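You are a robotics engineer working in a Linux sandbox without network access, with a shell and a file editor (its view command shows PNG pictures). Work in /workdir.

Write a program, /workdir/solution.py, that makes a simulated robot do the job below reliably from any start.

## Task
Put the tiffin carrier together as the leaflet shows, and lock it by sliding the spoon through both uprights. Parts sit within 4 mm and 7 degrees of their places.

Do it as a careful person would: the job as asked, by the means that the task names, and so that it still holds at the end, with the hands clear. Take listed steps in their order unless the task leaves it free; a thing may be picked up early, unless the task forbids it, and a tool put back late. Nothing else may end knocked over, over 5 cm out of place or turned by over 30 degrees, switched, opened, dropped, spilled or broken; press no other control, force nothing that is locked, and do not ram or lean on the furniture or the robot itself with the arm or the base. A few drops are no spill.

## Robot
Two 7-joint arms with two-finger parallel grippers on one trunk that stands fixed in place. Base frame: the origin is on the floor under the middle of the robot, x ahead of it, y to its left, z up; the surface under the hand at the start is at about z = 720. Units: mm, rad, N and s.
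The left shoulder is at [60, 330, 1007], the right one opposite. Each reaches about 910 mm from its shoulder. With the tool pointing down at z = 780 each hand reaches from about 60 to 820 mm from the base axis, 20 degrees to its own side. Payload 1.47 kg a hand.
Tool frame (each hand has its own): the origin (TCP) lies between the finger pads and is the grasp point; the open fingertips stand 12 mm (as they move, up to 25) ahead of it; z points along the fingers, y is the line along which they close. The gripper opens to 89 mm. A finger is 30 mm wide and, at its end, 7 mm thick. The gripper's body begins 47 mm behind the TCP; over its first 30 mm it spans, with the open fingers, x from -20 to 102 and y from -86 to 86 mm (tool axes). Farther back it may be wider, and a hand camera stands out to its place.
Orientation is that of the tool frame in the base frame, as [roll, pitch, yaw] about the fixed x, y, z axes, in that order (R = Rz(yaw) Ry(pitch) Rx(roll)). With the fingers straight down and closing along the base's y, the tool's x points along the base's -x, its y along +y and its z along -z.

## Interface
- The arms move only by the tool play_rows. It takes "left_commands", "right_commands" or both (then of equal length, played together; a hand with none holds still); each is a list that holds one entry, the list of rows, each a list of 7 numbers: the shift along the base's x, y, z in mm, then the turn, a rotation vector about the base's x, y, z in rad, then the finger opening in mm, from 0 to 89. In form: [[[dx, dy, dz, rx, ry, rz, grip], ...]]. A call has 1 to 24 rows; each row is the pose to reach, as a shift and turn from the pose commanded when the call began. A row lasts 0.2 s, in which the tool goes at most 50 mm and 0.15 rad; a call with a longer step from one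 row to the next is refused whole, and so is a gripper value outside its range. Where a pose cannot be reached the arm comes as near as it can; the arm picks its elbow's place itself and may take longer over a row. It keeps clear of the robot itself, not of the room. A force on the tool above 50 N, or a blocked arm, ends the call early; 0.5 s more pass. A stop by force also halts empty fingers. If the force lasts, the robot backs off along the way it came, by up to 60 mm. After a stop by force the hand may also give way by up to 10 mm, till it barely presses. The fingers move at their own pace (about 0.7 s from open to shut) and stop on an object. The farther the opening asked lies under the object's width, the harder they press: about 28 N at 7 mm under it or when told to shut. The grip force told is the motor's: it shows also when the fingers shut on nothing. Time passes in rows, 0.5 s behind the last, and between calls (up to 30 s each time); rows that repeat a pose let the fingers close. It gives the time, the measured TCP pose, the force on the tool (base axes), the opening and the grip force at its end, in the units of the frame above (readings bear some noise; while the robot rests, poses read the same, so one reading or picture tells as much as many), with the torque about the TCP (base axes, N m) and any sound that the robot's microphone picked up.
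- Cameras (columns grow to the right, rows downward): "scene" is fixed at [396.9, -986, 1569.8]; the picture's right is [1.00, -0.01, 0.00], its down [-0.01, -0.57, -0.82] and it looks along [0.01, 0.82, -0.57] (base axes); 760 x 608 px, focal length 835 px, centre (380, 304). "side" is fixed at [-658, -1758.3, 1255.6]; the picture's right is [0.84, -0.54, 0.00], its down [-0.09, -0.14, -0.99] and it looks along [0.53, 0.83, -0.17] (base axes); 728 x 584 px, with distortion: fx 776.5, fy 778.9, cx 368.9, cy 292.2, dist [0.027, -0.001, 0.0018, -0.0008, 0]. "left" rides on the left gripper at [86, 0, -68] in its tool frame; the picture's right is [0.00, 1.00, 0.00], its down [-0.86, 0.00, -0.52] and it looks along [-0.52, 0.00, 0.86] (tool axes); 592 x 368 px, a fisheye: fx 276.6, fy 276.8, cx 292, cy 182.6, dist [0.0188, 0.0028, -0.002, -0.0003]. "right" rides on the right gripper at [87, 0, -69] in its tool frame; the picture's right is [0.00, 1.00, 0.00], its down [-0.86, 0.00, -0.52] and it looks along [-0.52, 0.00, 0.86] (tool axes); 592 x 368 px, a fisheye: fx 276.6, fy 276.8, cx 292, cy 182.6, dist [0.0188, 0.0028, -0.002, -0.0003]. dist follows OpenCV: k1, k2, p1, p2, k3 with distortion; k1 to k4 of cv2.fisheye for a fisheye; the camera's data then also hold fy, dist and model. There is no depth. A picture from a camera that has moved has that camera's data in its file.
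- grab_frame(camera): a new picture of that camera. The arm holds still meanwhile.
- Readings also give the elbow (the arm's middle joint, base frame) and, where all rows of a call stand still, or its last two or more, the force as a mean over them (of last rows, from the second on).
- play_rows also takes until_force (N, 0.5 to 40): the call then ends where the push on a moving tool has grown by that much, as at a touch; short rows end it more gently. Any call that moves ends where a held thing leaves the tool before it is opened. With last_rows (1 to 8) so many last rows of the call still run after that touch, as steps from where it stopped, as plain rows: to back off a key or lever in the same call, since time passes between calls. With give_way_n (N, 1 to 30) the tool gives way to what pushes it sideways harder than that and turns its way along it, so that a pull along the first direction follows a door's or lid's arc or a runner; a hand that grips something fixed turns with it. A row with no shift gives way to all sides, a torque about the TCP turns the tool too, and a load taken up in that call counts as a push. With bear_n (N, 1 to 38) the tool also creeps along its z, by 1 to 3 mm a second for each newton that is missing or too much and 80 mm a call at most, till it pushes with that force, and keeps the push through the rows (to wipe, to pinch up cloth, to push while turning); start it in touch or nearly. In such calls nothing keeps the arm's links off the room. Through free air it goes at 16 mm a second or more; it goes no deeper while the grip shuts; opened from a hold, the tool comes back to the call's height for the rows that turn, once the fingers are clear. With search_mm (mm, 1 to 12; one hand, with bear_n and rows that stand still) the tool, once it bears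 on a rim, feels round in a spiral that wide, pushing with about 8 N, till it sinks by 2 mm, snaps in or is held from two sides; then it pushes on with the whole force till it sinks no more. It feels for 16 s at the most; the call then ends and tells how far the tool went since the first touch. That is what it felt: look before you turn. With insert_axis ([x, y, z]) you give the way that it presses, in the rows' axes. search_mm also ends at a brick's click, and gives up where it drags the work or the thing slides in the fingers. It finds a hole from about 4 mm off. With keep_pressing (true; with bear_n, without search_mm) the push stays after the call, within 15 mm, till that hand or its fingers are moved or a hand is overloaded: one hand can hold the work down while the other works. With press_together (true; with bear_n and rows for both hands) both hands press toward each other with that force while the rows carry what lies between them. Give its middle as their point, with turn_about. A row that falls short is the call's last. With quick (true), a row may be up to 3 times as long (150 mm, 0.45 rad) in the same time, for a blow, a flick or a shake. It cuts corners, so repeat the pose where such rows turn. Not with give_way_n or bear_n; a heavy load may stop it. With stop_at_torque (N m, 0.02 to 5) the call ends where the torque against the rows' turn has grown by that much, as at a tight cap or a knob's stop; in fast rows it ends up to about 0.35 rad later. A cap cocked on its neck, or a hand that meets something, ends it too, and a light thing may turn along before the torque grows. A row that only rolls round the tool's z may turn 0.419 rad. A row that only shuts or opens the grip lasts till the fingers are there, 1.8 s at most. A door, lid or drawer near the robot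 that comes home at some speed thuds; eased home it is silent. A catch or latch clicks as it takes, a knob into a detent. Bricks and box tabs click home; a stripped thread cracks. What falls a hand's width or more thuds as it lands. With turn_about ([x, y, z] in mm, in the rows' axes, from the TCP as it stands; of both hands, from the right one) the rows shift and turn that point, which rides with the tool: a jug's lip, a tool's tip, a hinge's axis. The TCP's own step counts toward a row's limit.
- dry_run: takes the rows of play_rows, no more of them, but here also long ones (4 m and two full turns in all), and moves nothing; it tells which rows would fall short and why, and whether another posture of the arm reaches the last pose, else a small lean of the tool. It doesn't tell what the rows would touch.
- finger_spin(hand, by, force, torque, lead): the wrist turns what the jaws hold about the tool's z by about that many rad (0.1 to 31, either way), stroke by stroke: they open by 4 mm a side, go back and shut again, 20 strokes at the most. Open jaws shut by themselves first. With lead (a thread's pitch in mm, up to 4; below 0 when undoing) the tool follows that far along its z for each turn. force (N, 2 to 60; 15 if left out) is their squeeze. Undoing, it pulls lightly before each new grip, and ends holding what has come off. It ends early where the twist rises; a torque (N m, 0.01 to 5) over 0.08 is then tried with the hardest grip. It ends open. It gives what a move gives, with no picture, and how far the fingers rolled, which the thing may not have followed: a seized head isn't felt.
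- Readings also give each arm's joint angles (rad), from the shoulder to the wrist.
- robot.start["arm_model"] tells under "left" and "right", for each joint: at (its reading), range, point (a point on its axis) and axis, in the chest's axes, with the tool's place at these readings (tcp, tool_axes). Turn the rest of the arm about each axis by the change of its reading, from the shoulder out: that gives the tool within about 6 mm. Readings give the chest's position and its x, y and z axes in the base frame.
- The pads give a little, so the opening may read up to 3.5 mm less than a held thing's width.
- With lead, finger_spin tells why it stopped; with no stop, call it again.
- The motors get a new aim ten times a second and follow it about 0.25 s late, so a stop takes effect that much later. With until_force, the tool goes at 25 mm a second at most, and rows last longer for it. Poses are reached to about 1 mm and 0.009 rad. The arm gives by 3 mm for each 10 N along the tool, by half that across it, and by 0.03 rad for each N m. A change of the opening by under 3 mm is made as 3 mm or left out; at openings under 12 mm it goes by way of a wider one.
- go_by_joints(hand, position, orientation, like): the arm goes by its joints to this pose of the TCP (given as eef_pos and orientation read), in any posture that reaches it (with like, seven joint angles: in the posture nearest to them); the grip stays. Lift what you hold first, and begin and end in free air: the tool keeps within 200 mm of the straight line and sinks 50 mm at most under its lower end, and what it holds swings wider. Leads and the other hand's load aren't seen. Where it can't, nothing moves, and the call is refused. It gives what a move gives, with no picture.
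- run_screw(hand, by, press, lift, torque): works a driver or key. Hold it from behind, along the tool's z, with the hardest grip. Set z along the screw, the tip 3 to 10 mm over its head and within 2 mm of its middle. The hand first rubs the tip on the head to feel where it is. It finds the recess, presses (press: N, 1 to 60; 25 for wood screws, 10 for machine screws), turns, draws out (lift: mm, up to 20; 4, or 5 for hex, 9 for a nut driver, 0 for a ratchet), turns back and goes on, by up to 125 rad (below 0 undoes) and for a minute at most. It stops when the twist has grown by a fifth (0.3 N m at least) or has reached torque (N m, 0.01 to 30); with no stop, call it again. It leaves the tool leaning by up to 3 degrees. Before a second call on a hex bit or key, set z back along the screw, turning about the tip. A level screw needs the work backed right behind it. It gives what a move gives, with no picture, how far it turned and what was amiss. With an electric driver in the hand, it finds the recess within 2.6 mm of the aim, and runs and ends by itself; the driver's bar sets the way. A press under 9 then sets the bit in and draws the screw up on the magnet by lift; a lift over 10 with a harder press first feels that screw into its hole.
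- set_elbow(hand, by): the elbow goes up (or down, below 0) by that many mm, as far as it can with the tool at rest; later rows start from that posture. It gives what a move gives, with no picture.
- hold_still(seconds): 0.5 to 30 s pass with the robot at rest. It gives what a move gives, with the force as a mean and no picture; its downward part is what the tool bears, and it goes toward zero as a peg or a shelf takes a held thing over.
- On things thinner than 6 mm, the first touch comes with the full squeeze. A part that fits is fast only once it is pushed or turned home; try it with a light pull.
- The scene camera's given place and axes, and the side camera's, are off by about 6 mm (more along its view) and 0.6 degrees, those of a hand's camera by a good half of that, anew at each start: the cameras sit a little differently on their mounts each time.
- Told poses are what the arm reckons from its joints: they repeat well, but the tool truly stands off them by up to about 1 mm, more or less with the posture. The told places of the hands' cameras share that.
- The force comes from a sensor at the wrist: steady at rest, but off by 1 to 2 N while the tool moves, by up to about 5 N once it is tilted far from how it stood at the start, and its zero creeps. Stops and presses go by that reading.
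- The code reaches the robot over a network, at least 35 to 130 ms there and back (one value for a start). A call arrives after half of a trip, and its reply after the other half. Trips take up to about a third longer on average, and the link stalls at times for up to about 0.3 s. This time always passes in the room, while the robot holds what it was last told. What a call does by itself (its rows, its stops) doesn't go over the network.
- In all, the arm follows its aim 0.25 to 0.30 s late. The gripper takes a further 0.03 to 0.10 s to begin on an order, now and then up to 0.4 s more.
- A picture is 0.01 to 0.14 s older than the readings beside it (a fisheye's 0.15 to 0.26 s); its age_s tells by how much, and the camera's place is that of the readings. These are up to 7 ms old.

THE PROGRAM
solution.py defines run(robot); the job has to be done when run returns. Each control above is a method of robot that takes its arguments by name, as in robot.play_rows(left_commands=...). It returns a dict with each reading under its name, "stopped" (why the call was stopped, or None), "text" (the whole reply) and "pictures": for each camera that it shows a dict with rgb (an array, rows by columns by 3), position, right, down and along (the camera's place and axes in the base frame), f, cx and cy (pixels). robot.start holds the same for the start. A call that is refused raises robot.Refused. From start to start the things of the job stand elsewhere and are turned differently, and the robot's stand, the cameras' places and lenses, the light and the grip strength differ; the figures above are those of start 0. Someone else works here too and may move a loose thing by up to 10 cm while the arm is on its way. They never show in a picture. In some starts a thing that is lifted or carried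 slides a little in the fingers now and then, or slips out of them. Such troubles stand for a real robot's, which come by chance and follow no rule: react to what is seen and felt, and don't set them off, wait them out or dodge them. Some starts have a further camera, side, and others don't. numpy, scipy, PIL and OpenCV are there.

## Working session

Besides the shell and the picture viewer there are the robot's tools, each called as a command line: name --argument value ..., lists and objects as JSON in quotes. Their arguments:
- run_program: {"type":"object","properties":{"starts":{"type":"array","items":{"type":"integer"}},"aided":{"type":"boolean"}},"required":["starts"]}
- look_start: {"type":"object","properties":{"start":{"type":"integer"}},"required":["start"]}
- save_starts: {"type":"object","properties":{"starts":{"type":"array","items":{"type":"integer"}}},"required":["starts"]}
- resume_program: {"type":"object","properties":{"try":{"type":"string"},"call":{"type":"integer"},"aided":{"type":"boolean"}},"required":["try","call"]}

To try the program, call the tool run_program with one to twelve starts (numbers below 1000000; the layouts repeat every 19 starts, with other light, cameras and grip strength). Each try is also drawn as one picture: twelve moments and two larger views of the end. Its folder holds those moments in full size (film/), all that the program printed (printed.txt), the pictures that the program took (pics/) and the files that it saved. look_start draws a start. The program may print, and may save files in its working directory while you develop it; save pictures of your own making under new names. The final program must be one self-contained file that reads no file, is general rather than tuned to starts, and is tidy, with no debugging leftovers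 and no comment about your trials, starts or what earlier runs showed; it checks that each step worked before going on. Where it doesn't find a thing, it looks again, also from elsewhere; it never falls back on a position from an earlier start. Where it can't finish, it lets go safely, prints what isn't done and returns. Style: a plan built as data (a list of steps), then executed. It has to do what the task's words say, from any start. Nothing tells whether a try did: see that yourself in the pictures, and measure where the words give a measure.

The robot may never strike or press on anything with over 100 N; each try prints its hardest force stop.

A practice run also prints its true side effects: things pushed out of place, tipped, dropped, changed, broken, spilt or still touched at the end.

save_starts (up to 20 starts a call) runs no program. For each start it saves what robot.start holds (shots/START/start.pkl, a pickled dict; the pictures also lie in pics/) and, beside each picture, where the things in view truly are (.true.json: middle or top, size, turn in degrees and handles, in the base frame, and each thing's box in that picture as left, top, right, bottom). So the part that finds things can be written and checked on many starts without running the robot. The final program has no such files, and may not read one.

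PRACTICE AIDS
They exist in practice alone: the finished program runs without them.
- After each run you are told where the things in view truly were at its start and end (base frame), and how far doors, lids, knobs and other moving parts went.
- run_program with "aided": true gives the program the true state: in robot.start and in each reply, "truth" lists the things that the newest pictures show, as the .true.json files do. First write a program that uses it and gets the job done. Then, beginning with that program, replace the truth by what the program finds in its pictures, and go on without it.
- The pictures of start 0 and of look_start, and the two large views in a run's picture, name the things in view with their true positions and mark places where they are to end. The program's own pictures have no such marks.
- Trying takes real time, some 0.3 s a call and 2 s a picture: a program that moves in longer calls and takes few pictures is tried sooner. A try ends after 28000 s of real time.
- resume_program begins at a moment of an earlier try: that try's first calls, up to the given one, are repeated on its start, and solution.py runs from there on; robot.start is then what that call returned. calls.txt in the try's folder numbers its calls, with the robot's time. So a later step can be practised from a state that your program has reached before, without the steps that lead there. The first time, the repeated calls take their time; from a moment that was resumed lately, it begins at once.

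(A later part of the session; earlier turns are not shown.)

run_program --starts '[238,239,240,241,242,243,244,245,246,247,248,249]'

```text
start 238: the program ran to its end; ended at 958 s after 413 calls; force stops 0; side effects: none; picture: runs/040_start238/film.png
truly, at the start (base frame, mm): tiffin frame middle [427.0, 144.0, 819.0], turned -13.0 degrees; deep tiffin tin middle [397.0, 338.0, 751.0], turned -89.0 degrees; medium tiffin tin middle [423.0, -200.0, 746.0], turned -176.0 degrees; shallow tiffin tin middle [533.0, 365.0, 741.0], turned 101.0 degrees; tiffin lid middle [474.0, -50.0, 733.0], turned 178.0 degrees; tiffin handle middle [608.0, -56.0, 756.0], turned 66.0 degrees; tiffin spoon middle [630.0, 251.0, 744.0], turned -90.0 degrees; leaflet middle [811.0, -75.0, 853.0], turned -81.0 degrees
truly, at the end (base frame, mm): tiffin frame middle [427.0, 145.0, 819.0], turned -13.0 degrees; deep tiffin tin middle [426.0, 146.0, 755.0], turned -14.0 degrees; medium tiffin tin middle [426.0, 147.0, 806.0], turned -13.0 degrees; shallow tiffin tin middle [426.0, 147.0, 847.0], turned -13.0 degrees; tiffin lid middle [427.0, 146.0, 875.0], turned -74.0 degrees; tiffin handle middle [427.0, 145.0, 907.0], turned -13.0 degrees; tiffin spoon middle [444.0, 141.0, 894.0], turned -13.0 degrees
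The deep tin is in place.
The medium tin is in place.
The shallow tin is in place.
Setback: the lid is not between the fingers.
The lid is in place.
Setback: the handle has left the fingers.
Setback: the handle has left the fingers.
The handle is in place.
The spoon is in place.

start 239: the program ran to its end; ended at 623 s after 278 calls; force stops 0; side effects: none; picture: runs/040_start239/film.png
truly, at the start (base frame, mm): tiffin frame middle [457.0, 68.0, 819.0], turned 52.0 degrees; deep tiffin tin middle [473.0, 238.0, 751.0], turned -16.0 degrees; medium tiffin tin middle [485.0, -312.0, 746.0], turned -69.0 degrees; shallow tiffin tin middle [462.0, 530.0, 741.0], turned 69.0 degrees; tiffin lid middle [447.0, -118.0, 733.0], turned -134.0 degrees; tiffin handle middle [626.0, 26.0, 756.0], turned 95.0 degrees; tiffin spoon middle [630.0, 251.0, 744.0], turned -90.0 degrees
truly, at the end (base frame, mm): tiffin frame middle [457.0, 69.0, 819.0], turned 53.0 degrees; deep tiffin tin middle [457.0, 71.0, 755.0], turned -127.0 degrees; medium tiffin tin middle [458.0, 71.0, 806.0], turned -128.0 degrees; shallow tiffin tin middle [458.0, 70.0, 847.0], turned 53.0 degrees; tiffin lid middle [459.0, 69.0, 875.0], turned 66.0 degrees; tiffin handle middle [457.0, 69.0, 907.0], turned 53.0 degrees; tiffin spoon middle [468.0, 83.0, 894.0], turned 52.0 degrees
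The deep tin is in place.
The medium tin is in place.
The shallow tin is in place.
The lid is in place.
The handle is in place.
The spoon is in place.

start 240: the program ran to its end; ended at 605 s after 278 calls; force stops 0; side effects: none; picture: runs/040_start240/film.png
truly, at the start (base frame, mm): tiffin frame middle [404.0, 98.0, 819.0], turned 109.0 degrees; deep tiffin tin middle [393.0, 277.0, 751.0], turned 165.0 degrees; medium tiffin tin middle [435.0, -281.0, 746.0], turned -42.0 degrees; shallow tiffin tin middle [440.0, 533.0, 741.0], turned 52.0 degrees; tiffin lid middle [369.0, -66.0, 733.0], turned 123.0 degrees; tiffin handle middle [630.0, 57.0, 756.0], turned 139.0 degrees; tiffin spoon middle [580.0, 251.0, 744.0], turned -90.0 degrees; leaflet middle [715.0, -272.0, 853.0], turned -84.0 degrees
truly, at the end (base frame, mm): tiffin frame middle [404.0, 98.0, 819.0], turned 109.0 degrees; deep tiffin tin middle [405.0, 98.0, 755.0], turned 109.0 degrees; medium tiffin tin middle [403.0, 98.0, 806.0], turned -71.0 degrees; shallow tiffin tin middle [403.0, 98.0, 847.0], turned -71.0 degrees; tiffin lid middle [402.0, 98.0, 875.0], turned 22.0 degrees; tiffin handle middle [404.0, 97.0, 907.0], turned 108.0 degrees; tiffin spoon middle [398.0, 116.0, 894.0], turned 109.0 degrees
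The deep tin is in place.
The medium tin is in place.
The shallow tin is in place.
The lid is in place.
The handle is in place.
The spoon is in place.

start 241: the program ran to its end; ended at 719 s after 339 calls; force stops 0; side effects: none; picture: runs/040_start241/film.png
truly, at the start (base frame, mm): tiffin frame middle [492.0, 95.0, 819.0], turned 65.0 degrees; deep tiffin tin middle [393.0, 281.0, 751.0], turned -3.0 degrees; medium tiffin tin middle [330.0, -250.0, 746.0], turned -80.0 degrees; shallow tiffin tin middle [554.0, 496.0, 741.0], turned -67.0 degrees; tiffin lid middle [349.0, -88.0, 733.0], turned 112.0 degrees; tiffin handle middle [551.0, -69.0, 756.0], turned -116.0 degrees; tiffin spoon middle [580.0, 301.0, 744.0], turned -90.0 degrees; leaflet middle [806.0, -129.0, 853.0], turned -98.0 degrees
truly, at the end (base frame, mm): tiffin frame middle [492.0, 95.0, 819.0], turned 65.0 degrees; deep tiffin tin middle [492.0, 94.0, 755.0], turned 66.0 degrees; medium tiffin tin middle [493.0, 94.0, 806.0], turned 65.0 degrees; shallow tiffin tin middle [493.0, 94.0, 847.0], turned -115.0 degrees; tiffin lid middle [493.0, 93.0, 875.0], turned 153.0 degrees; tiffin handle middle [493.0, 95.0, 907.0], turned -115.0 degrees; tiffin spoon middle [499.0, 111.0, 894.0], turned 66.0 degrees
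Setback: the deep tin has left the fingers.
The deep tin is in place.
The medium tin is in place.
Setback: the shallow tin has left the fingers.
The shallow tin is in place.
The lid is in place.
The handle is in place.
The spoon is in place.

start 242: the program ran to its end; ended at 716 s after 336 calls; force stops 0; side effects: none; picture: runs/040_start242/film.png
truly, at the start (base frame, mm): tiffin frame middle [372.0, 110.0, 819.0], turned 30.0 degrees; deep tiffin tin middle [324.0, 428.0, 751.0], turned -85.0 degrees; medium tiffin tin middle [481.0, -301.0, 746.0], turned 44.0 degrees; shallow tiffin tin middle [607.0, 425.0, 741.0], turned 179.0 degrees; tiffin lid middle [402.0, -74.0, 733.0], turned -61.0 degrees; tiffin handle middle [570.0, 75.0, 756.0], turned -11.0 degrees; tiffin spoon middle [580.0, 251.0, 744.0], turned -90.0 degrees; leaflet middle [805.0, -141.0, 853.0], turned -94.0 degrees
truly, at the end (base frame, mm): tiffin frame middle [372.0, 110.0, 819.0], turned 30.0 degrees; deep tiffin tin middle [372.0, 109.0, 755.0], turned -150.0 degrees; medium tiffin tin middle [372.0, 109.0, 806.0], turned 31.0 degrees; shallow tiffin tin middle [372.0, 108.0, 847.0], turned 30.0 degrees; tiffin lid middle [372.0, 109.0, 875.0], turned -101.0 degrees; tiffin handle middle [372.0, 110.0, 907.0], turned -150.0 degrees; tiffin spoon middle [357.0, 101.0, 894.0], turned -150.0 degrees
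Setback: the deep tin has left the fingers.
The deep tin is in place.
The medium tin is in place.
The shallow tin is in place.
Setback: the lid has left the fingers.
The lid is in place.
The handle is in place.
The spoon is in place.

start 243: the program ran to its end; ended at 657 s after 308 calls; force stops 0; side effects: none; picture: runs/040_start243/film.png
truly, at the start (base frame, mm): tiffin frame middle [304.0, 20.0, 819.0], turned 55.0 degrees; deep tiffin tin middle [310.0, 226.0, 751.0], turned -17.0 degrees; medium tiffin tin middle [536.0, -300.0, 746.0], turned 96.0 degrees; shallow tiffin tin middle [568.0, 404.0, 741.0], turned -49.0 degrees; tiffin lid middle [357.0, -195.0, 733.0], turned 8.0 degrees; tiffin handle middle [477.0, -42.0, 756.0], turned -99.0 degrees; tiffin spoon middle [530.0, 201.0, 744.0], turned -90.0 degrees
truly, at the end (base frame, mm): tiffin frame middle [304.0, 20.0, 819.0], turned 55.0 degrees; deep tiffin tin middle [305.0, 20.0, 755.0], turned -125.0 degrees; medium tiffin tin middle [305.0, 19.0, 806.0], turned 55.0 degrees; shallow tiffin tin middle [304.0, 20.0, 847.0], turned 55.0 degrees; tiffin lid middle [304.0, 21.0, 875.0], turned -57.0 degrees; tiffin handle middle [305.0, 20.0, 907.0], turned -125.0 degrees; tiffin spoon middle [315.0, 36.0, 894.0], turned 54.0 degrees
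The deep tin is in place.
The medium tin is in place.
Setback: the shallow tin has left the fingers.
The shallow tin is in place.
The lid is in place.
The handle is in place.
The spoon is in place.

start 244: the program ran to its end; ended at 610 s after 287 calls; force stops 0; side effects: none; picture: runs/040_start244/film.png
truly, at the start (base frame, mm): tiffin frame middle [415.0, 8.0, 819.0], turned -47.0 degrees; deep tiffin tin middle [404.0, 190.0, 751.0], turned -106.0 degrees; medium tiffin tin middle [358.0, -387.0, 746.0], turned 174.0 degrees; shallow tiffin tin middle [386.0, 443.0, 741.0], turned 73.0 degrees; tiffin lid middle [349.0, -157.0, 733.0], turned 29.0 degrees; tiffin handle middle [504.0, -159.0, 756.0], turned 0.0 degrees; tiffin spoon middle [530.0, 201.0, 744.0], turned -90.0 degrees; leaflet middle [708.0, -286.0, 853.0], turned -85.0 degrees
truly, at the end (base frame, mm): tiffin frame middle [415.0, 8.0, 819.0], turned -46.0 degrees; deep tiffin tin middle [415.0, 8.0, 755.0], turned -46.0 degrees; medium tiffin tin middle [415.0, 7.0, 806.0], turned 134.0 degrees; shallow tiffin tin middle [415.0, 8.0, 847.0], turned 133.0 degrees; tiffin lid middle [414.0, 7.0, 875.0], turned 103.0 degrees; tiffin handle middle [415.0, 7.0, 907.0], turned -46.0 degrees; tiffin spoon middle [428.0, -6.0, 894.0], turned -46.0 degrees
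Setback: the deep tin has moved.
The deep tin is in place.
The medium tin is in place.
The shallow tin is in place.
The lid is in place.
The handle is in place.
The spoon is in place.

start 245: the program ran to its end; ended at 584 s after 273 calls; force stops 0; side effects: none; picture: runs/040_start245/film.png
truly, at the start (base frame, mm): tiffin frame middle [352.0, 105.0, 819.0], turned 40.0 degrees; deep tiffin tin middle [312.0, 280.0, 751.0], turned -37.0 degrees; medium tiffin tin middle [302.0, -190.0, 746.0], turned 168.0 degrees; shallow tiffin tin middle [482.0, 478.0, 741.0], turned -177.0 degrees; tiffin lid middle [356.0, -47.0, 733.0], turned -93.0 degrees; tiffin handle middle [496.0, 68.0, 756.0], turned -66.0 degrees; tiffin spoon middle [530.0, 301.0, 744.0], turned -90.0 degrees; leaflet middle [706.0, -199.0, 853.0], turned -88.0 degrees
truly, at the end (base frame, mm): tiffin frame middle [352.0, 105.0, 819.0], turned 40.0 degrees; deep tiffin tin middle [353.0, 105.0, 755.0], turned 40.0 degrees; medium tiffin tin middle [353.0, 105.0, 806.0], turned 40.0 degrees; shallow tiffin tin middle [353.0, 105.0, 847.0], turned -140.0 degrees; tiffin lid middle [353.0, 104.0, 875.0], turned 155.0 degrees; tiffin handle middle [352.0, 105.0, 907.0], turned 40.0 degrees; tiffin spoon middle [365.0, 115.0, 894.0], turned 40.0 degrees
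The deep tin is in place.
The medium tin is in place.
The shallow tin is in place.
The lid is in place.
The handle is in place.
The spoon is in place.

start 246: the program ran to its end; ended at 862 s after 396 calls; force stops 0; side effects: none; picture: runs/040_start246/film.png
truly, at the start (base frame, mm): tiffin frame middle [486.0, 43.0, 819.0], turned -8.0 degrees; deep tiffin tin middle [451.0, 249.0, 751.0], turned 116.0 degrees; medium tiffin tin middle [460.0, -373.0, 746.0], turned -7.0 degrees; shallow tiffin tin middle [502.0, 448.0, 741.0], turned -44.0 degrees; tiffin lid middle [338.0, -128.0, 733.0], turned -128.0 degrees; tiffin handle middle [488.0, -146.0, 756.0], turned -129.0 degrees; tiffin spoon middle [580.0, 251.0, 744.0], turned -90.0 degrees; leaflet middle [793.0, -111.0, 853.0], turned -100.0 degrees
truly, at the end (base frame, mm): tiffin frame middle [484.0, 40.0, 819.0], turned -1.0 degrees; deep tiffin tin middle [484.0, 39.0, 755.0], turned -2.0 degrees; medium tiffin tin middle [483.0, 39.0, 806.0], turned -1.0 degrees; shallow tiffin tin middle [484.0, 39.0, 847.0], turned 179.0 degrees; tiffin lid middle [484.0, 39.0, 875.0], turned -161.0 degrees; tiffin handle middle [484.0, 40.0, 907.0], turned 179.0 degrees; tiffin spoon middle [465.0, 41.0, 894.0], turned 179.0 degrees
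Setback: the deep tin has left the fingers.
Setback: the deep tin has left the fingers.
The deep tin is in place.
Setback: the medium tin has moved.
The medium tin is in place.
The shallow tin is in place.
The lid is in place.
Setback: the handle has left the fingers.
The handle is in place.
The spoon is in place.

start 247: the program ran to its end; ended at 611 s after 275 calls; force stops 0; side effects: none; picture: runs/040_start247/film.png
truly, at the start (base frame, mm): tiffin frame middle [448.0, 164.0, 819.0], turned 71.0 degrees; deep tiffin tin middle [358.0, 401.0, 751.0], turned 11.0 degrees; medium tiffin tin middle [348.0, -194.0, 746.0], turned -172.0 degrees; shallow tiffin tin middle [450.0, 563.0, 741.0], turned -113.0 degrees; tiffin lid middle [405.0, -9.0, 733.0], turned -60.0 degrees; tiffin handle middle [607.0, -4.0, 756.0], turned 141.0 degrees; tiffin spoon middle [580.0, 351.0, 744.0], turned -90.0 degrees; leaflet middle [800.0, -87.0, 853.0], turned -87.0 degrees
truly, at the end (base frame, mm): tiffin frame middle [449.0, 163.0, 819.0], turned 72.0 degrees; deep tiffin tin middle [450.0, 163.0, 755.0], turned 72.0 degrees; medium tiffin tin middle [450.0, 163.0, 806.0], turned 72.0 degrees; shallow tiffin tin middle [450.0, 164.0, 847.0], turned -108.0 degrees; tiffin lid middle [449.0, 164.0, 875.0], turned -47.0 degrees; tiffin handle middle [450.0, 163.0, 907.0], turned -108.0 degrees; tiffin spoon middle [456.0, 181.0, 894.0], turned 72.0 degrees
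The deep tin is in place.
The medium tin is in place.
The shallow tin is in place.
The lid is in place.
The handle is in place.
The spoon is in place.

start 248: the program ran to its end; ended at 614 s after 276 calls; force stops 0; side effects: none; picture: runs/040_start248/film.png
truly, at the start (base frame, mm): tiffin frame middle [501.0, 103.0, 819.0], turned 149.0 degrees; deep tiffin tin middle [478.0, 272.0, 751.0], turned 75.0 degrees; medium tiffin tin middle [521.0, -256.0, 746.0], turned 128.0 degrees; shallow tiffin tin middle [479.0, 504.0, 741.0], turned 176.0 degrees; tiffin lid middle [421.0, -49.0, 733.0], turned 89.0 degrees; tiffin handle middle [574.0, -63.0, 756.0], turned -156.0 degrees; tiffin spoon middle [630.0, 251.0, 744.0], turned -90.0 degrees; leaflet middle [805.0, -202.0, 853.0], turned -85.0 degrees
truly, at the end (base frame, mm): tiffin frame middle [501.0, 103.0, 819.0], turned 149.0 degrees; deep tiffin tin middle [501.0, 103.0, 755.0], turned -31.0 degrees; medium tiffin tin middle [501.0, 102.0, 806.0], turned -31.0 degrees; shallow tiffin tin middle [501.0, 103.0, 847.0], turned 149.0 degrees; tiffin lid middle [501.0, 103.0, 875.0], turned 88.0 degrees; tiffin handle middle [501.0, 103.0, 907.0], turned 149.0 degrees; tiffin spoon middle [487.0, 112.0, 894.0], turned 149.0 degrees
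The deep tin is in place.
The medium tin is in place.
The shallow tin is in place.
The lid is in place.
The handle is in place.
The spoon is in place.

start 249: the program ran to its end; ended at 610 s after 277 calls; force stops 0; side effects: none; picture: runs/040_start249/film.png
truly, at the start (base frame, mm): tiffin frame middle [332.0, 53.0, 819.0], turned -74.0 degrees; deep tiffin tin middle [352.0, 224.0, 751.0], turned 155.0 degrees; medium tiffin tin middle [533.0, -339.0, 746.0], turned -29.0 degrees; shallow tiffin tin middle [354.0, 486.0, 741.0], turned -124.0 degrees; tiffin lid middle [317.0, -100.0, 733.0], turned -82.0 degrees; tiffin handle middle [470.0, 17.0, 756.0], turned 76.0 degrees; tiffin spoon middle [530.0, 201.0, 744.0], turned -90.0 degrees; leaflet middle [760.0, -139.0, 853.0], turned -93.0 degrees
truly, at the end (base frame, mm): tiffin frame middle [332.0, 53.0, 819.0], turned -74.0 degrees; deep tiffin tin middle [333.0, 53.0, 755.0], turned 106.0 degrees; medium tiffin tin middle [334.0, 52.0, 806.0], turned -74.0 degrees; shallow tiffin tin middle [333.0, 52.0, 847.0], turned 106.0 degrees; tiffin lid middle [334.0, 52.0, 875.0], turned 143.0 degrees; tiffin handle middle [332.0, 54.0, 907.0], turned -74.0 degrees; tiffin spoon middle [337.0, 36.0, 894.0], turned -75.0 degrees
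The deep tin is in place.
The medium tin is in place.
The shallow tin is in place.
The lid is in place.
The handle is in place.
The spoon is in place.
```

```bash
cd /workdir; cat dev/sheet.py; grep -n -i "left the\|thud" runs/040_start246/calls.txt | head; head -70 runs/040_start246/calls.txt | cut -c1-170 | tail -52
```

```text
# contact sheet of a clean run's pictures: sheet.py RUN t0 t1 [scale] [cols]
import sys,glob,json,cv2,numpy as np
d='/workdir/runs/'+sys.argv[1]; t0,t1=float(sys.argv[2]),float(sys.argv[3]); sc=float(sys.argv[4]) if len(sys.argv)>4 else .55; cols=int(sys.argv[5]) if len(sys.argv)>5 else 5
calls=[l.split() for l in open(d+'/calls.txt')]; grabs=[(int(c[0]),float(c[1])) for c in calls if c[3]=='grab_frame']
pics=[f for f in sorted(glob.glob(d+'/pics/*.png'),key=lambda f:int(f.split('/')[-1].split('_')[0])) if not f.split('/')[-1].startswith('000')]
print(len(grabs),len(pics))
ims=[]
for (n,t),f in zip(grabs,pics):
    if t0<=t<=t1:
        im=cv2.resize(cv2.imread(f),None,fx=sc,fy=sc,interpolation=cv2.INTER_AREA if sc<1 else cv2.INTER_CUBIC); j=json.load(open(f[:-4]+'.json'))
        cv2.putText(im,'%s c%d %.0fs'%(f.split('/')[-1][:-4],n,t),(3,13),0,.45,(0,255,255),1); cv2.putText(im,'%.0f %.0f %.0f'%tuple(j['position']),(3,27),0,.4,(0,255,255),1); ims.append(im)
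while len(ims)%cols: ims.append(0*ims[0])
cv2.imwrite('/tmp/a.png',np.vstack([np.hstack(ims[i:i+cols]) for i in range(0,len(ims),cols)])); print(len(ims))
19 75.2 s dry_run
20 80.5 s play_rows
21 85.5 s play_rows
22 89.5 s play_rows
23 89.5 s grab_frame
24 91.8 s play_rows
25 95.0 s play_rows
26 95.0 s grab_frame
27 96.5 s play_rows
28 97.9 s play_rows
29 99.7 s play_rows
30 99.8 s grab_frame
31 102.1 s play_rows
32 103.5 s play_rows
33 105.3 s play_rows
34 107.5 s play_rows
35 107.6 s grab_frame
36 109.5 s play_rows
37 109.6 s grab_frame
38 114.6 s play_rows
39 116.2 s play_rows
40 116.3 s grab_frame
41 118.2 s play_rows
42 118.3 s grab_frame
43 128.2 s play_rows
44 131.2 s play_rows
45 131.3 s grab_frame
46 133.9 s play_rows
47 134.0 s grab_frame
48 135.7 s dry_run
49 137.9 s play_rows
50 142.9 s play_rows
51 146.9 s play_rows
52 147.0 s grab_frame
53 149.2 s play_rows
54 152.4 s play_rows
55 152.5 s grab_frame
56 153.9 s play_rows
57 155.8 s play_rows
58 157.6 s play_rows
59 157.6 s grab_frame
60 160.6 s play_rows
61 161.8 s play_rows
62 163.2 s play_rows
63 166.0 s play_rows
64 166.1 s grab_frame
65 168.3 s play_rows
66 168.4 s grab_frame
67 173.5 s play_rows
68 175.1 s play_rows
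69 175.1 s grab_frame
70 177.3 s play_rows
```

View /workdir/runs/040_start246/film.png

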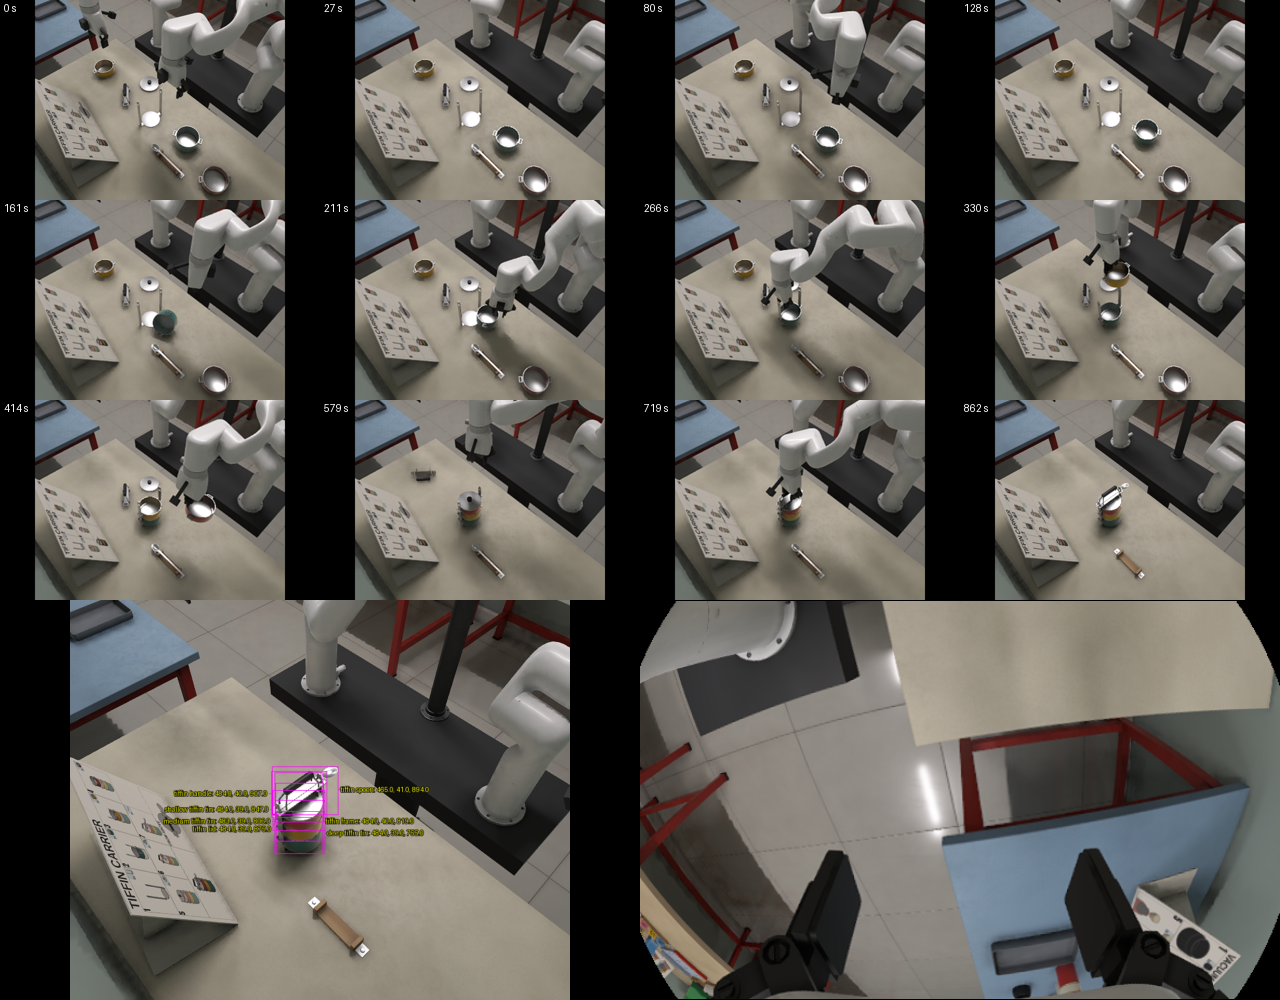

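```bash
cd /workdir && python dev/sheet.py 040_start246 105 200 0.6 4
```

```text
117 117
16
```

View /tmp/a.png

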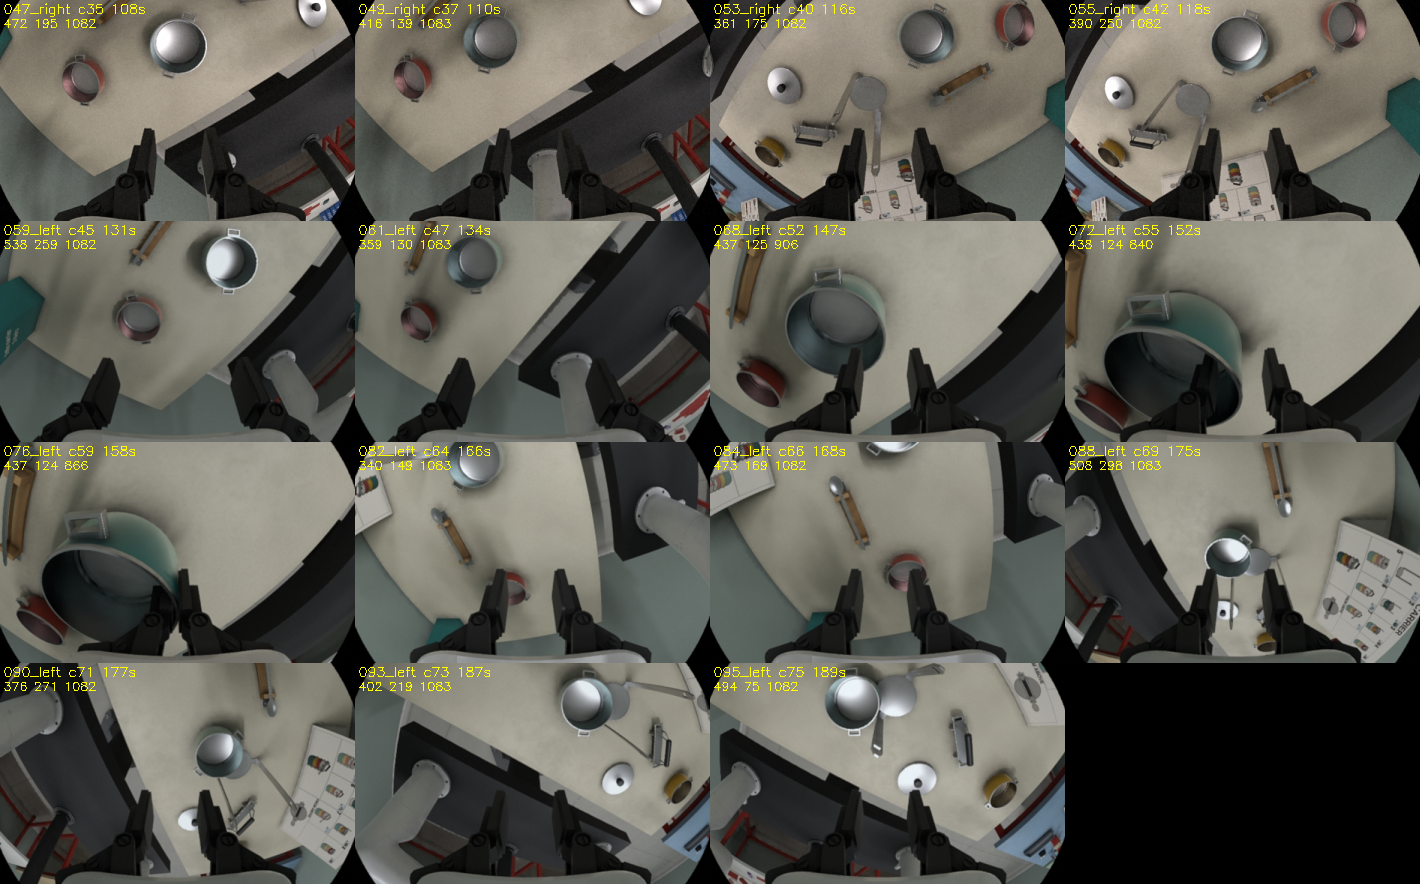

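run_program --starts '[250,251,252,253,254,255,256]'

```text
start 250: the program ran to its end; ended at 582 s after 273 calls; force stops 0; side effects: none; picture: runs/041_start250/film.png
truly, at the start (base frame, mm): tiffin frame middle [338.0, 224.0, 819.0], turned -27.0 degrees; deep tiffin tin middle [344.0, 503.0, 751.0], turned -82.0 degrees; medium tiffin tin middle [481.0, -216.0, 746.0], turned -122.0 degrees; shallow tiffin tin middle [496.0, 627.0, 741.0], turned -179.0 degrees; tiffin lid middle [451.0, 50.0, 733.0], turned -109.0 degrees; tiffin handle middle [668.0, 272.0, 756.0], turned 36.0 degrees; tiffin spoon middle [530.0, 351.0, 744.0], turned -90.0 degrees; leaflet middle [731.0, -70.0, 853.0], turned -94.0 degrees
truly, at the end (base frame, mm): tiffin frame middle [338.0, 224.0, 819.0], turned -27.0 degrees; deep tiffin tin middle [338.0, 224.0, 755.0], turned -27.0 degrees; medium tiffin tin middle [338.0, 224.0, 806.0], turned 153.0 degrees; shallow tiffin tin middle [337.0, 222.0, 847.0], turned 153.0 degrees; tiffin lid middle [337.0, 222.0, 875.0], turned -79.0 degrees; tiffin handle middle [338.0, 223.0, 907.0], turned -27.0 degrees; tiffin spoon middle [353.0, 216.0, 894.0], turned -26.0 degrees
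The deep tin is in place.
The medium tin is in place.
The shallow tin is in place.
The lid is in place.
The handle is in place.
The spoon is in place.

start 251: the program ran to its end; ended at 746 s after 356 calls; force stops 0; side effects: none; picture: runs/041_start251/film.png
truly, at the start (base frame, mm): tiffin frame middle [397.0, 42.0, 819.0], turned 78.0 degrees; deep tiffin tin middle [316.0, 201.0, 751.0], turned -177.0 degrees; medium tiffin tin middle [425.0, -351.0, 746.0], turned -15.0 degrees; shallow tiffin tin middle [470.0, 402.0, 741.0], turned 101.0 degrees; tiffin lid middle [326.0, -173.0, 733.0], turned -81.0 degrees; tiffin handle middle [492.0, -133.0, 756.0], turned -42.0 degrees; tiffin spoon middle [530.0, 151.0, 744.0], turned -90.0 degrees; leaflet middle [735.0, -270.0, 853.0], turned -80.0 degrees
truly, at the end (base frame, mm): tiffin frame middle [398.0, 41.0, 819.0], turned 79.0 degrees; deep tiffin tin middle [400.0, 41.0, 755.0], turned -101.0 degrees; medium tiffin tin middle [400.0, 40.0, 806.0], turned 79.0 degrees; shallow tiffin tin middle [399.0, 40.0, 847.0], turned -100.0 degrees; tiffin lid middle [400.0, 40.0, 875.0], turned -1.0 degrees; tiffin handle middle [399.0, 41.0, 907.0], turned 79.0 degrees; tiffin spoon middle [402.0, 58.0, 894.0], turned 79.0 degrees
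The deep tin is in place.
The medium tin is in place.
Setback: the shallow tin has left the fingers.
Setback: the shallow tin has left the fingers.
The shallow tin is in place.
The lid is in place.
The handle is in place.
The spoon is in place.

start 252: the program ran to its end; ended at 764 s after 343 calls; force stops 0; side effects: none; picture: runs/041_start252/film.png
truly, at the start (base frame, mm): tiffin frame middle [348.0, 124.0, 819.0], turned -128.0 degrees; deep tiffin tin middle [290.0, 327.0, 751.0], turned 85.0 degrees; medium tiffin tin middle [374.0, -263.0, 746.0], turned 125.0 degrees; shallow tiffin tin middle [442.0, 461.0, 741.0], turned -12.0 degrees; tiffin lid middle [289.0, -43.0, 733.0], turned -93.0 degrees; tiffin handle middle [535.0, -22.0, 756.0], turned -1.0 degrees; tiffin spoon middle [530.0, 251.0, 744.0], turned -90.0 degrees; leaflet middle [741.0, -127.0, 853.0], turned -91.0 degrees
truly, at the end (base frame, mm): tiffin frame middle [348.0, 123.0, 819.0], turned -128.0 degrees; deep tiffin tin middle [349.0, 123.0, 755.0], turned -128.0 degrees; medium tiffin tin middle [350.0, 123.0, 806.0], turned -128.0 degrees; shallow tiffin tin middle [349.0, 124.0, 847.0], turned -128.0 degrees; tiffin lid middle [348.0, 124.0, 875.0], turned -76.0 degrees; tiffin handle middle [348.0, 123.0, 907.0], turned 52.0 degrees; tiffin spoon middle [359.0, 137.0, 894.0], turned 52.0 degrees
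Setback: the deep tin has moved.
The deep tin is in place.
The medium tin is in place.
The shallow tin is in place.
Setback: the lid has left the fingers.
Setback: the lid has left the fingers.
The lid is in place.
The handle is in place.
The spoon is in place.

start 253: the program ran to its end; ended at 692 s after 309 calls; force stops 0; side effects: none; picture: runs/041_start253/film.png
truly, at the start (base frame, mm): tiffin frame middle [540.0, 225.0, 819.0], turned -43.0 degrees; deep tiffin tin middle [570.0, 419.0, 751.0], turned 15.0 degrees; medium tiffin tin middle [646.0, -301.0, 746.0], turned -47.0 degrees; shallow tiffin tin middle [878.0, 177.0, 741.0], turned -108.0 degrees; tiffin lid middle [506.0, -26.0, 733.0], turned 84.0 degrees; tiffin handle middle [664.0, 61.0, 756.0], turned -19.0 degrees; tiffin spoon middle [730.0, 251.0, 744.0], turned -90.0 degrees
truly, at the end (base frame, mm): tiffin frame middle [540.0, 225.0, 819.0], turned -43.0 degrees; deep tiffin tin middle [540.0, 225.0, 755.0], turned -43.0 degrees; medium tiffin tin middle [540.0, 225.0, 806.0], turned 137.0 degrees; shallow tiffin tin middle [540.0, 224.0, 847.0], turned 137.0 degrees; tiffin lid middle [539.0, 223.0, 875.0], turned -17.0 degrees; tiffin handle middle [540.0, 225.0, 907.0], turned 137.0 degrees; tiffin spoon middle [527.0, 238.0, 894.0], turned 137.0 degrees
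The deep tin is in place.
The medium tin is in place.
The shallow tin is in place.
The lid is in place.
Setback: the handle has left the fingers.
The handle is in place.
The spoon is in place.

start 254: the program ran to its end; ended at 615 s after 282 calls; force stops 0; side effects: none; picture: runs/041_start254/film.png
truly, at the start (base frame, mm): tiffin frame middle [474.0, 149.0, 819.0], turned 80.0 degrees; deep tiffin tin middle [329.0, 430.0, 751.0], turned -73.0 degrees; medium tiffin tin middle [381.0, -248.0, 746.0], turned 130.0 degrees; shallow tiffin tin middle [557.0, 501.0, 741.0], turned -93.0 degrees; tiffin lid middle [345.0, -50.0, 733.0], turned -65.0 degrees; tiffin handle middle [572.0, -143.0, 756.0], turned -133.0 degrees; tiffin spoon middle [580.0, 301.0, 744.0], turned -90.0 degrees; leaflet middle [763.0, -27.0, 853.0], turned -89.0 degrees
truly, at the end (base frame, mm): tiffin frame middle [474.0, 149.0, 819.0], turned 80.0 degrees; deep tiffin tin middle [474.0, 149.0, 755.0], turned -100.0 degrees; medium tiffin tin middle [475.0, 148.0, 806.0], turned -100.0 degrees; shallow tiffin tin middle [474.0, 148.0, 847.0], turned 80.0 degrees; tiffin lid middle [475.0, 147.0, 875.0], turned 16.0 degrees; tiffin handle middle [475.0, 149.0, 907.0], turned -100.0 degrees; tiffin spoon middle [478.0, 167.0, 894.0], turned 81.0 degrees
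The deep tin is in place.
The medium tin is in place.
The shallow tin is in place.
The lid is in place.
The handle is in place.
The spoon is in place.

start 255: the program ran to its end; ended at 802 s after 356 calls; force stops 0; side effects: none; picture: runs/041_start255/film.png
truly, at the start (base frame, mm): tiffin frame middle [282.0, 151.0, 819.0], turned -178.0 degrees; deep tiffin tin middle [274.0, 359.0, 751.0], turned 74.0 degrees; medium tiffin tin middle [333.0, -172.0, 746.0], turned 148.0 degrees; shallow tiffin tin middle [319.0, 579.0, 741.0], turned 124.0 degrees; tiffin lid middle [385.0, -5.0, 733.0], turned -95.0 degrees; tiffin handle middle [540.0, 103.0, 756.0], turned 97.0 degrees; tiffin spoon middle [530.0, 351.0, 744.0], turned -90.0 degrees; leaflet middle [756.0, 18.0, 853.0], turned -84.0 degrees
truly, at the end (base frame, mm): tiffin frame middle [282.0, 151.0, 819.0], turned -178.0 degrees; deep tiffin tin middle [282.0, 150.0, 755.0], turned 2.0 degrees; medium tiffin tin middle [282.0, 149.0, 806.0], turned -178.0 degrees; shallow tiffin tin middle [283.0, 149.0, 847.0], turned 2.0 degrees; tiffin lid middle [283.0, 150.0, 875.0], turned 119.0 degrees; tiffin handle middle [283.0, 150.0, 907.0], turned -178.0 degrees; tiffin spoon middle [301.0, 152.0, 894.0], turned 2.0 degrees
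The deep tin is in place.
The medium tin is in place.
Setback: the shallow tin has left the fingers.
The shallow tin is in place.
The lid is in place.
Setback: the handle has left the fingers.
The handle is in place.
The spoon is in place.

start 256: the program ran to its end; ended at 772 s after 355 calls; force stops 0; side effects: none; picture: runs/041_start256/film.png
truly, at the start (base frame, mm): tiffin frame middle [557.0, -148.0, 819.0], turned -90.0 degrees; deep tiffin tin middle [426.0, 137.0, 751.0], turned -147.0 degrees; medium tiffin tin middle [617.0, -327.0, 746.0], turned 62.0 degrees; shallow tiffin tin middle [616.0, 391.0, 741.0], turned -154.0 degrees; tiffin lid middle [413.0, -38.0, 733.0], turned -172.0 degrees; tiffin handle middle [586.0, -4.0, 756.0], turned 57.0 degrees; tiffin spoon middle [630.0, 201.0, 744.0], turned -90.0 degrees
truly, at the end (base frame, mm): tiffin frame middle [557.0, -148.0, 819.0], turned -90.0 degrees; deep tiffin tin middle [557.0, -149.0, 755.0], turned 90.0 degrees; medium tiffin tin middle [557.0, -148.0, 806.0], turned 90.0 degrees; shallow tiffin tin middle [557.0, -148.0, 847.0], turned 90.0 degrees; tiffin lid middle [557.0, -149.0, 875.0], turned -111.0 degrees; tiffin handle middle [558.0, -148.0, 907.0], turned 90.0 degrees; tiffin spoon middle [556.0, -130.0, 894.0], turned 90.0 degrees
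Setback: the deep tin has left the fingers.
The deep tin is in place.
The medium tin is in place.
The shallow tin is in place.
The lid is in place.
Setback: the handle has left the fingers.
The handle is in place.
The spoon is in place.
```

```bash
cd /workdir; cmp solution.py dev/solution_040.py && echo "clean file in place"; grep -c "left the fingers" runs/04[01]_*/printed.txt | awk -F: '{n+=$2; t+=($2>0)} END{print n" slips in "t" of "NR" tries"}'; cat runs/04[01]_*/printed.txt | sort | uniq -c; grep -n -E "open\(|pickle|truth|_say|imwrite" solution.py; head -22 solution.py
```

```text
clean file in place
19 slips in 10 of 19 tries
      5 Setback: the deep tin has left the fingers.
      2 Setback: the deep tin has moved.
      6 Setback: the handle has left the fingers.
      3 Setback: the lid has left the fingers.
      1 Setback: the lid is not between the fingers.
      1 Setback: the medium tin has moved.
      5 Setback: the shallow tin has left the fingers.
     19 The deep tin is in place.
     19 The handle is in place.
     19 The lid is in place.
     19 The medium tin is in place.
     19 The shallow tin is in place.
     19 The spoon is in place.
"""Assemble a three-tier tiffin carrier and lock it with its spoon.

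PLAN lists the leaflet's steps. Every part is found by fitting an edge model of
it to pictures of the hand cameras, which calibrate themselves on the fingers and
the parts. One arm works at a time. A part's pose in the fingers is measured anew
at each stage of its way, and each step is checked before the next one begins.

Units are mm, rad and N. A pose is a 4 x 4 matrix.
"""
import contextlib
import itertools
from collections import Counter
from dataclasses import dataclass, replace

import cv2
import numpy as np
from numpy.linalg import inv, norm
from scipy.spatial import Delaunay
from scipy.spatial.distance import cdist
from scipy.spatial.transform import Rotation

TABLE = 720.0                           # height of the table top
```

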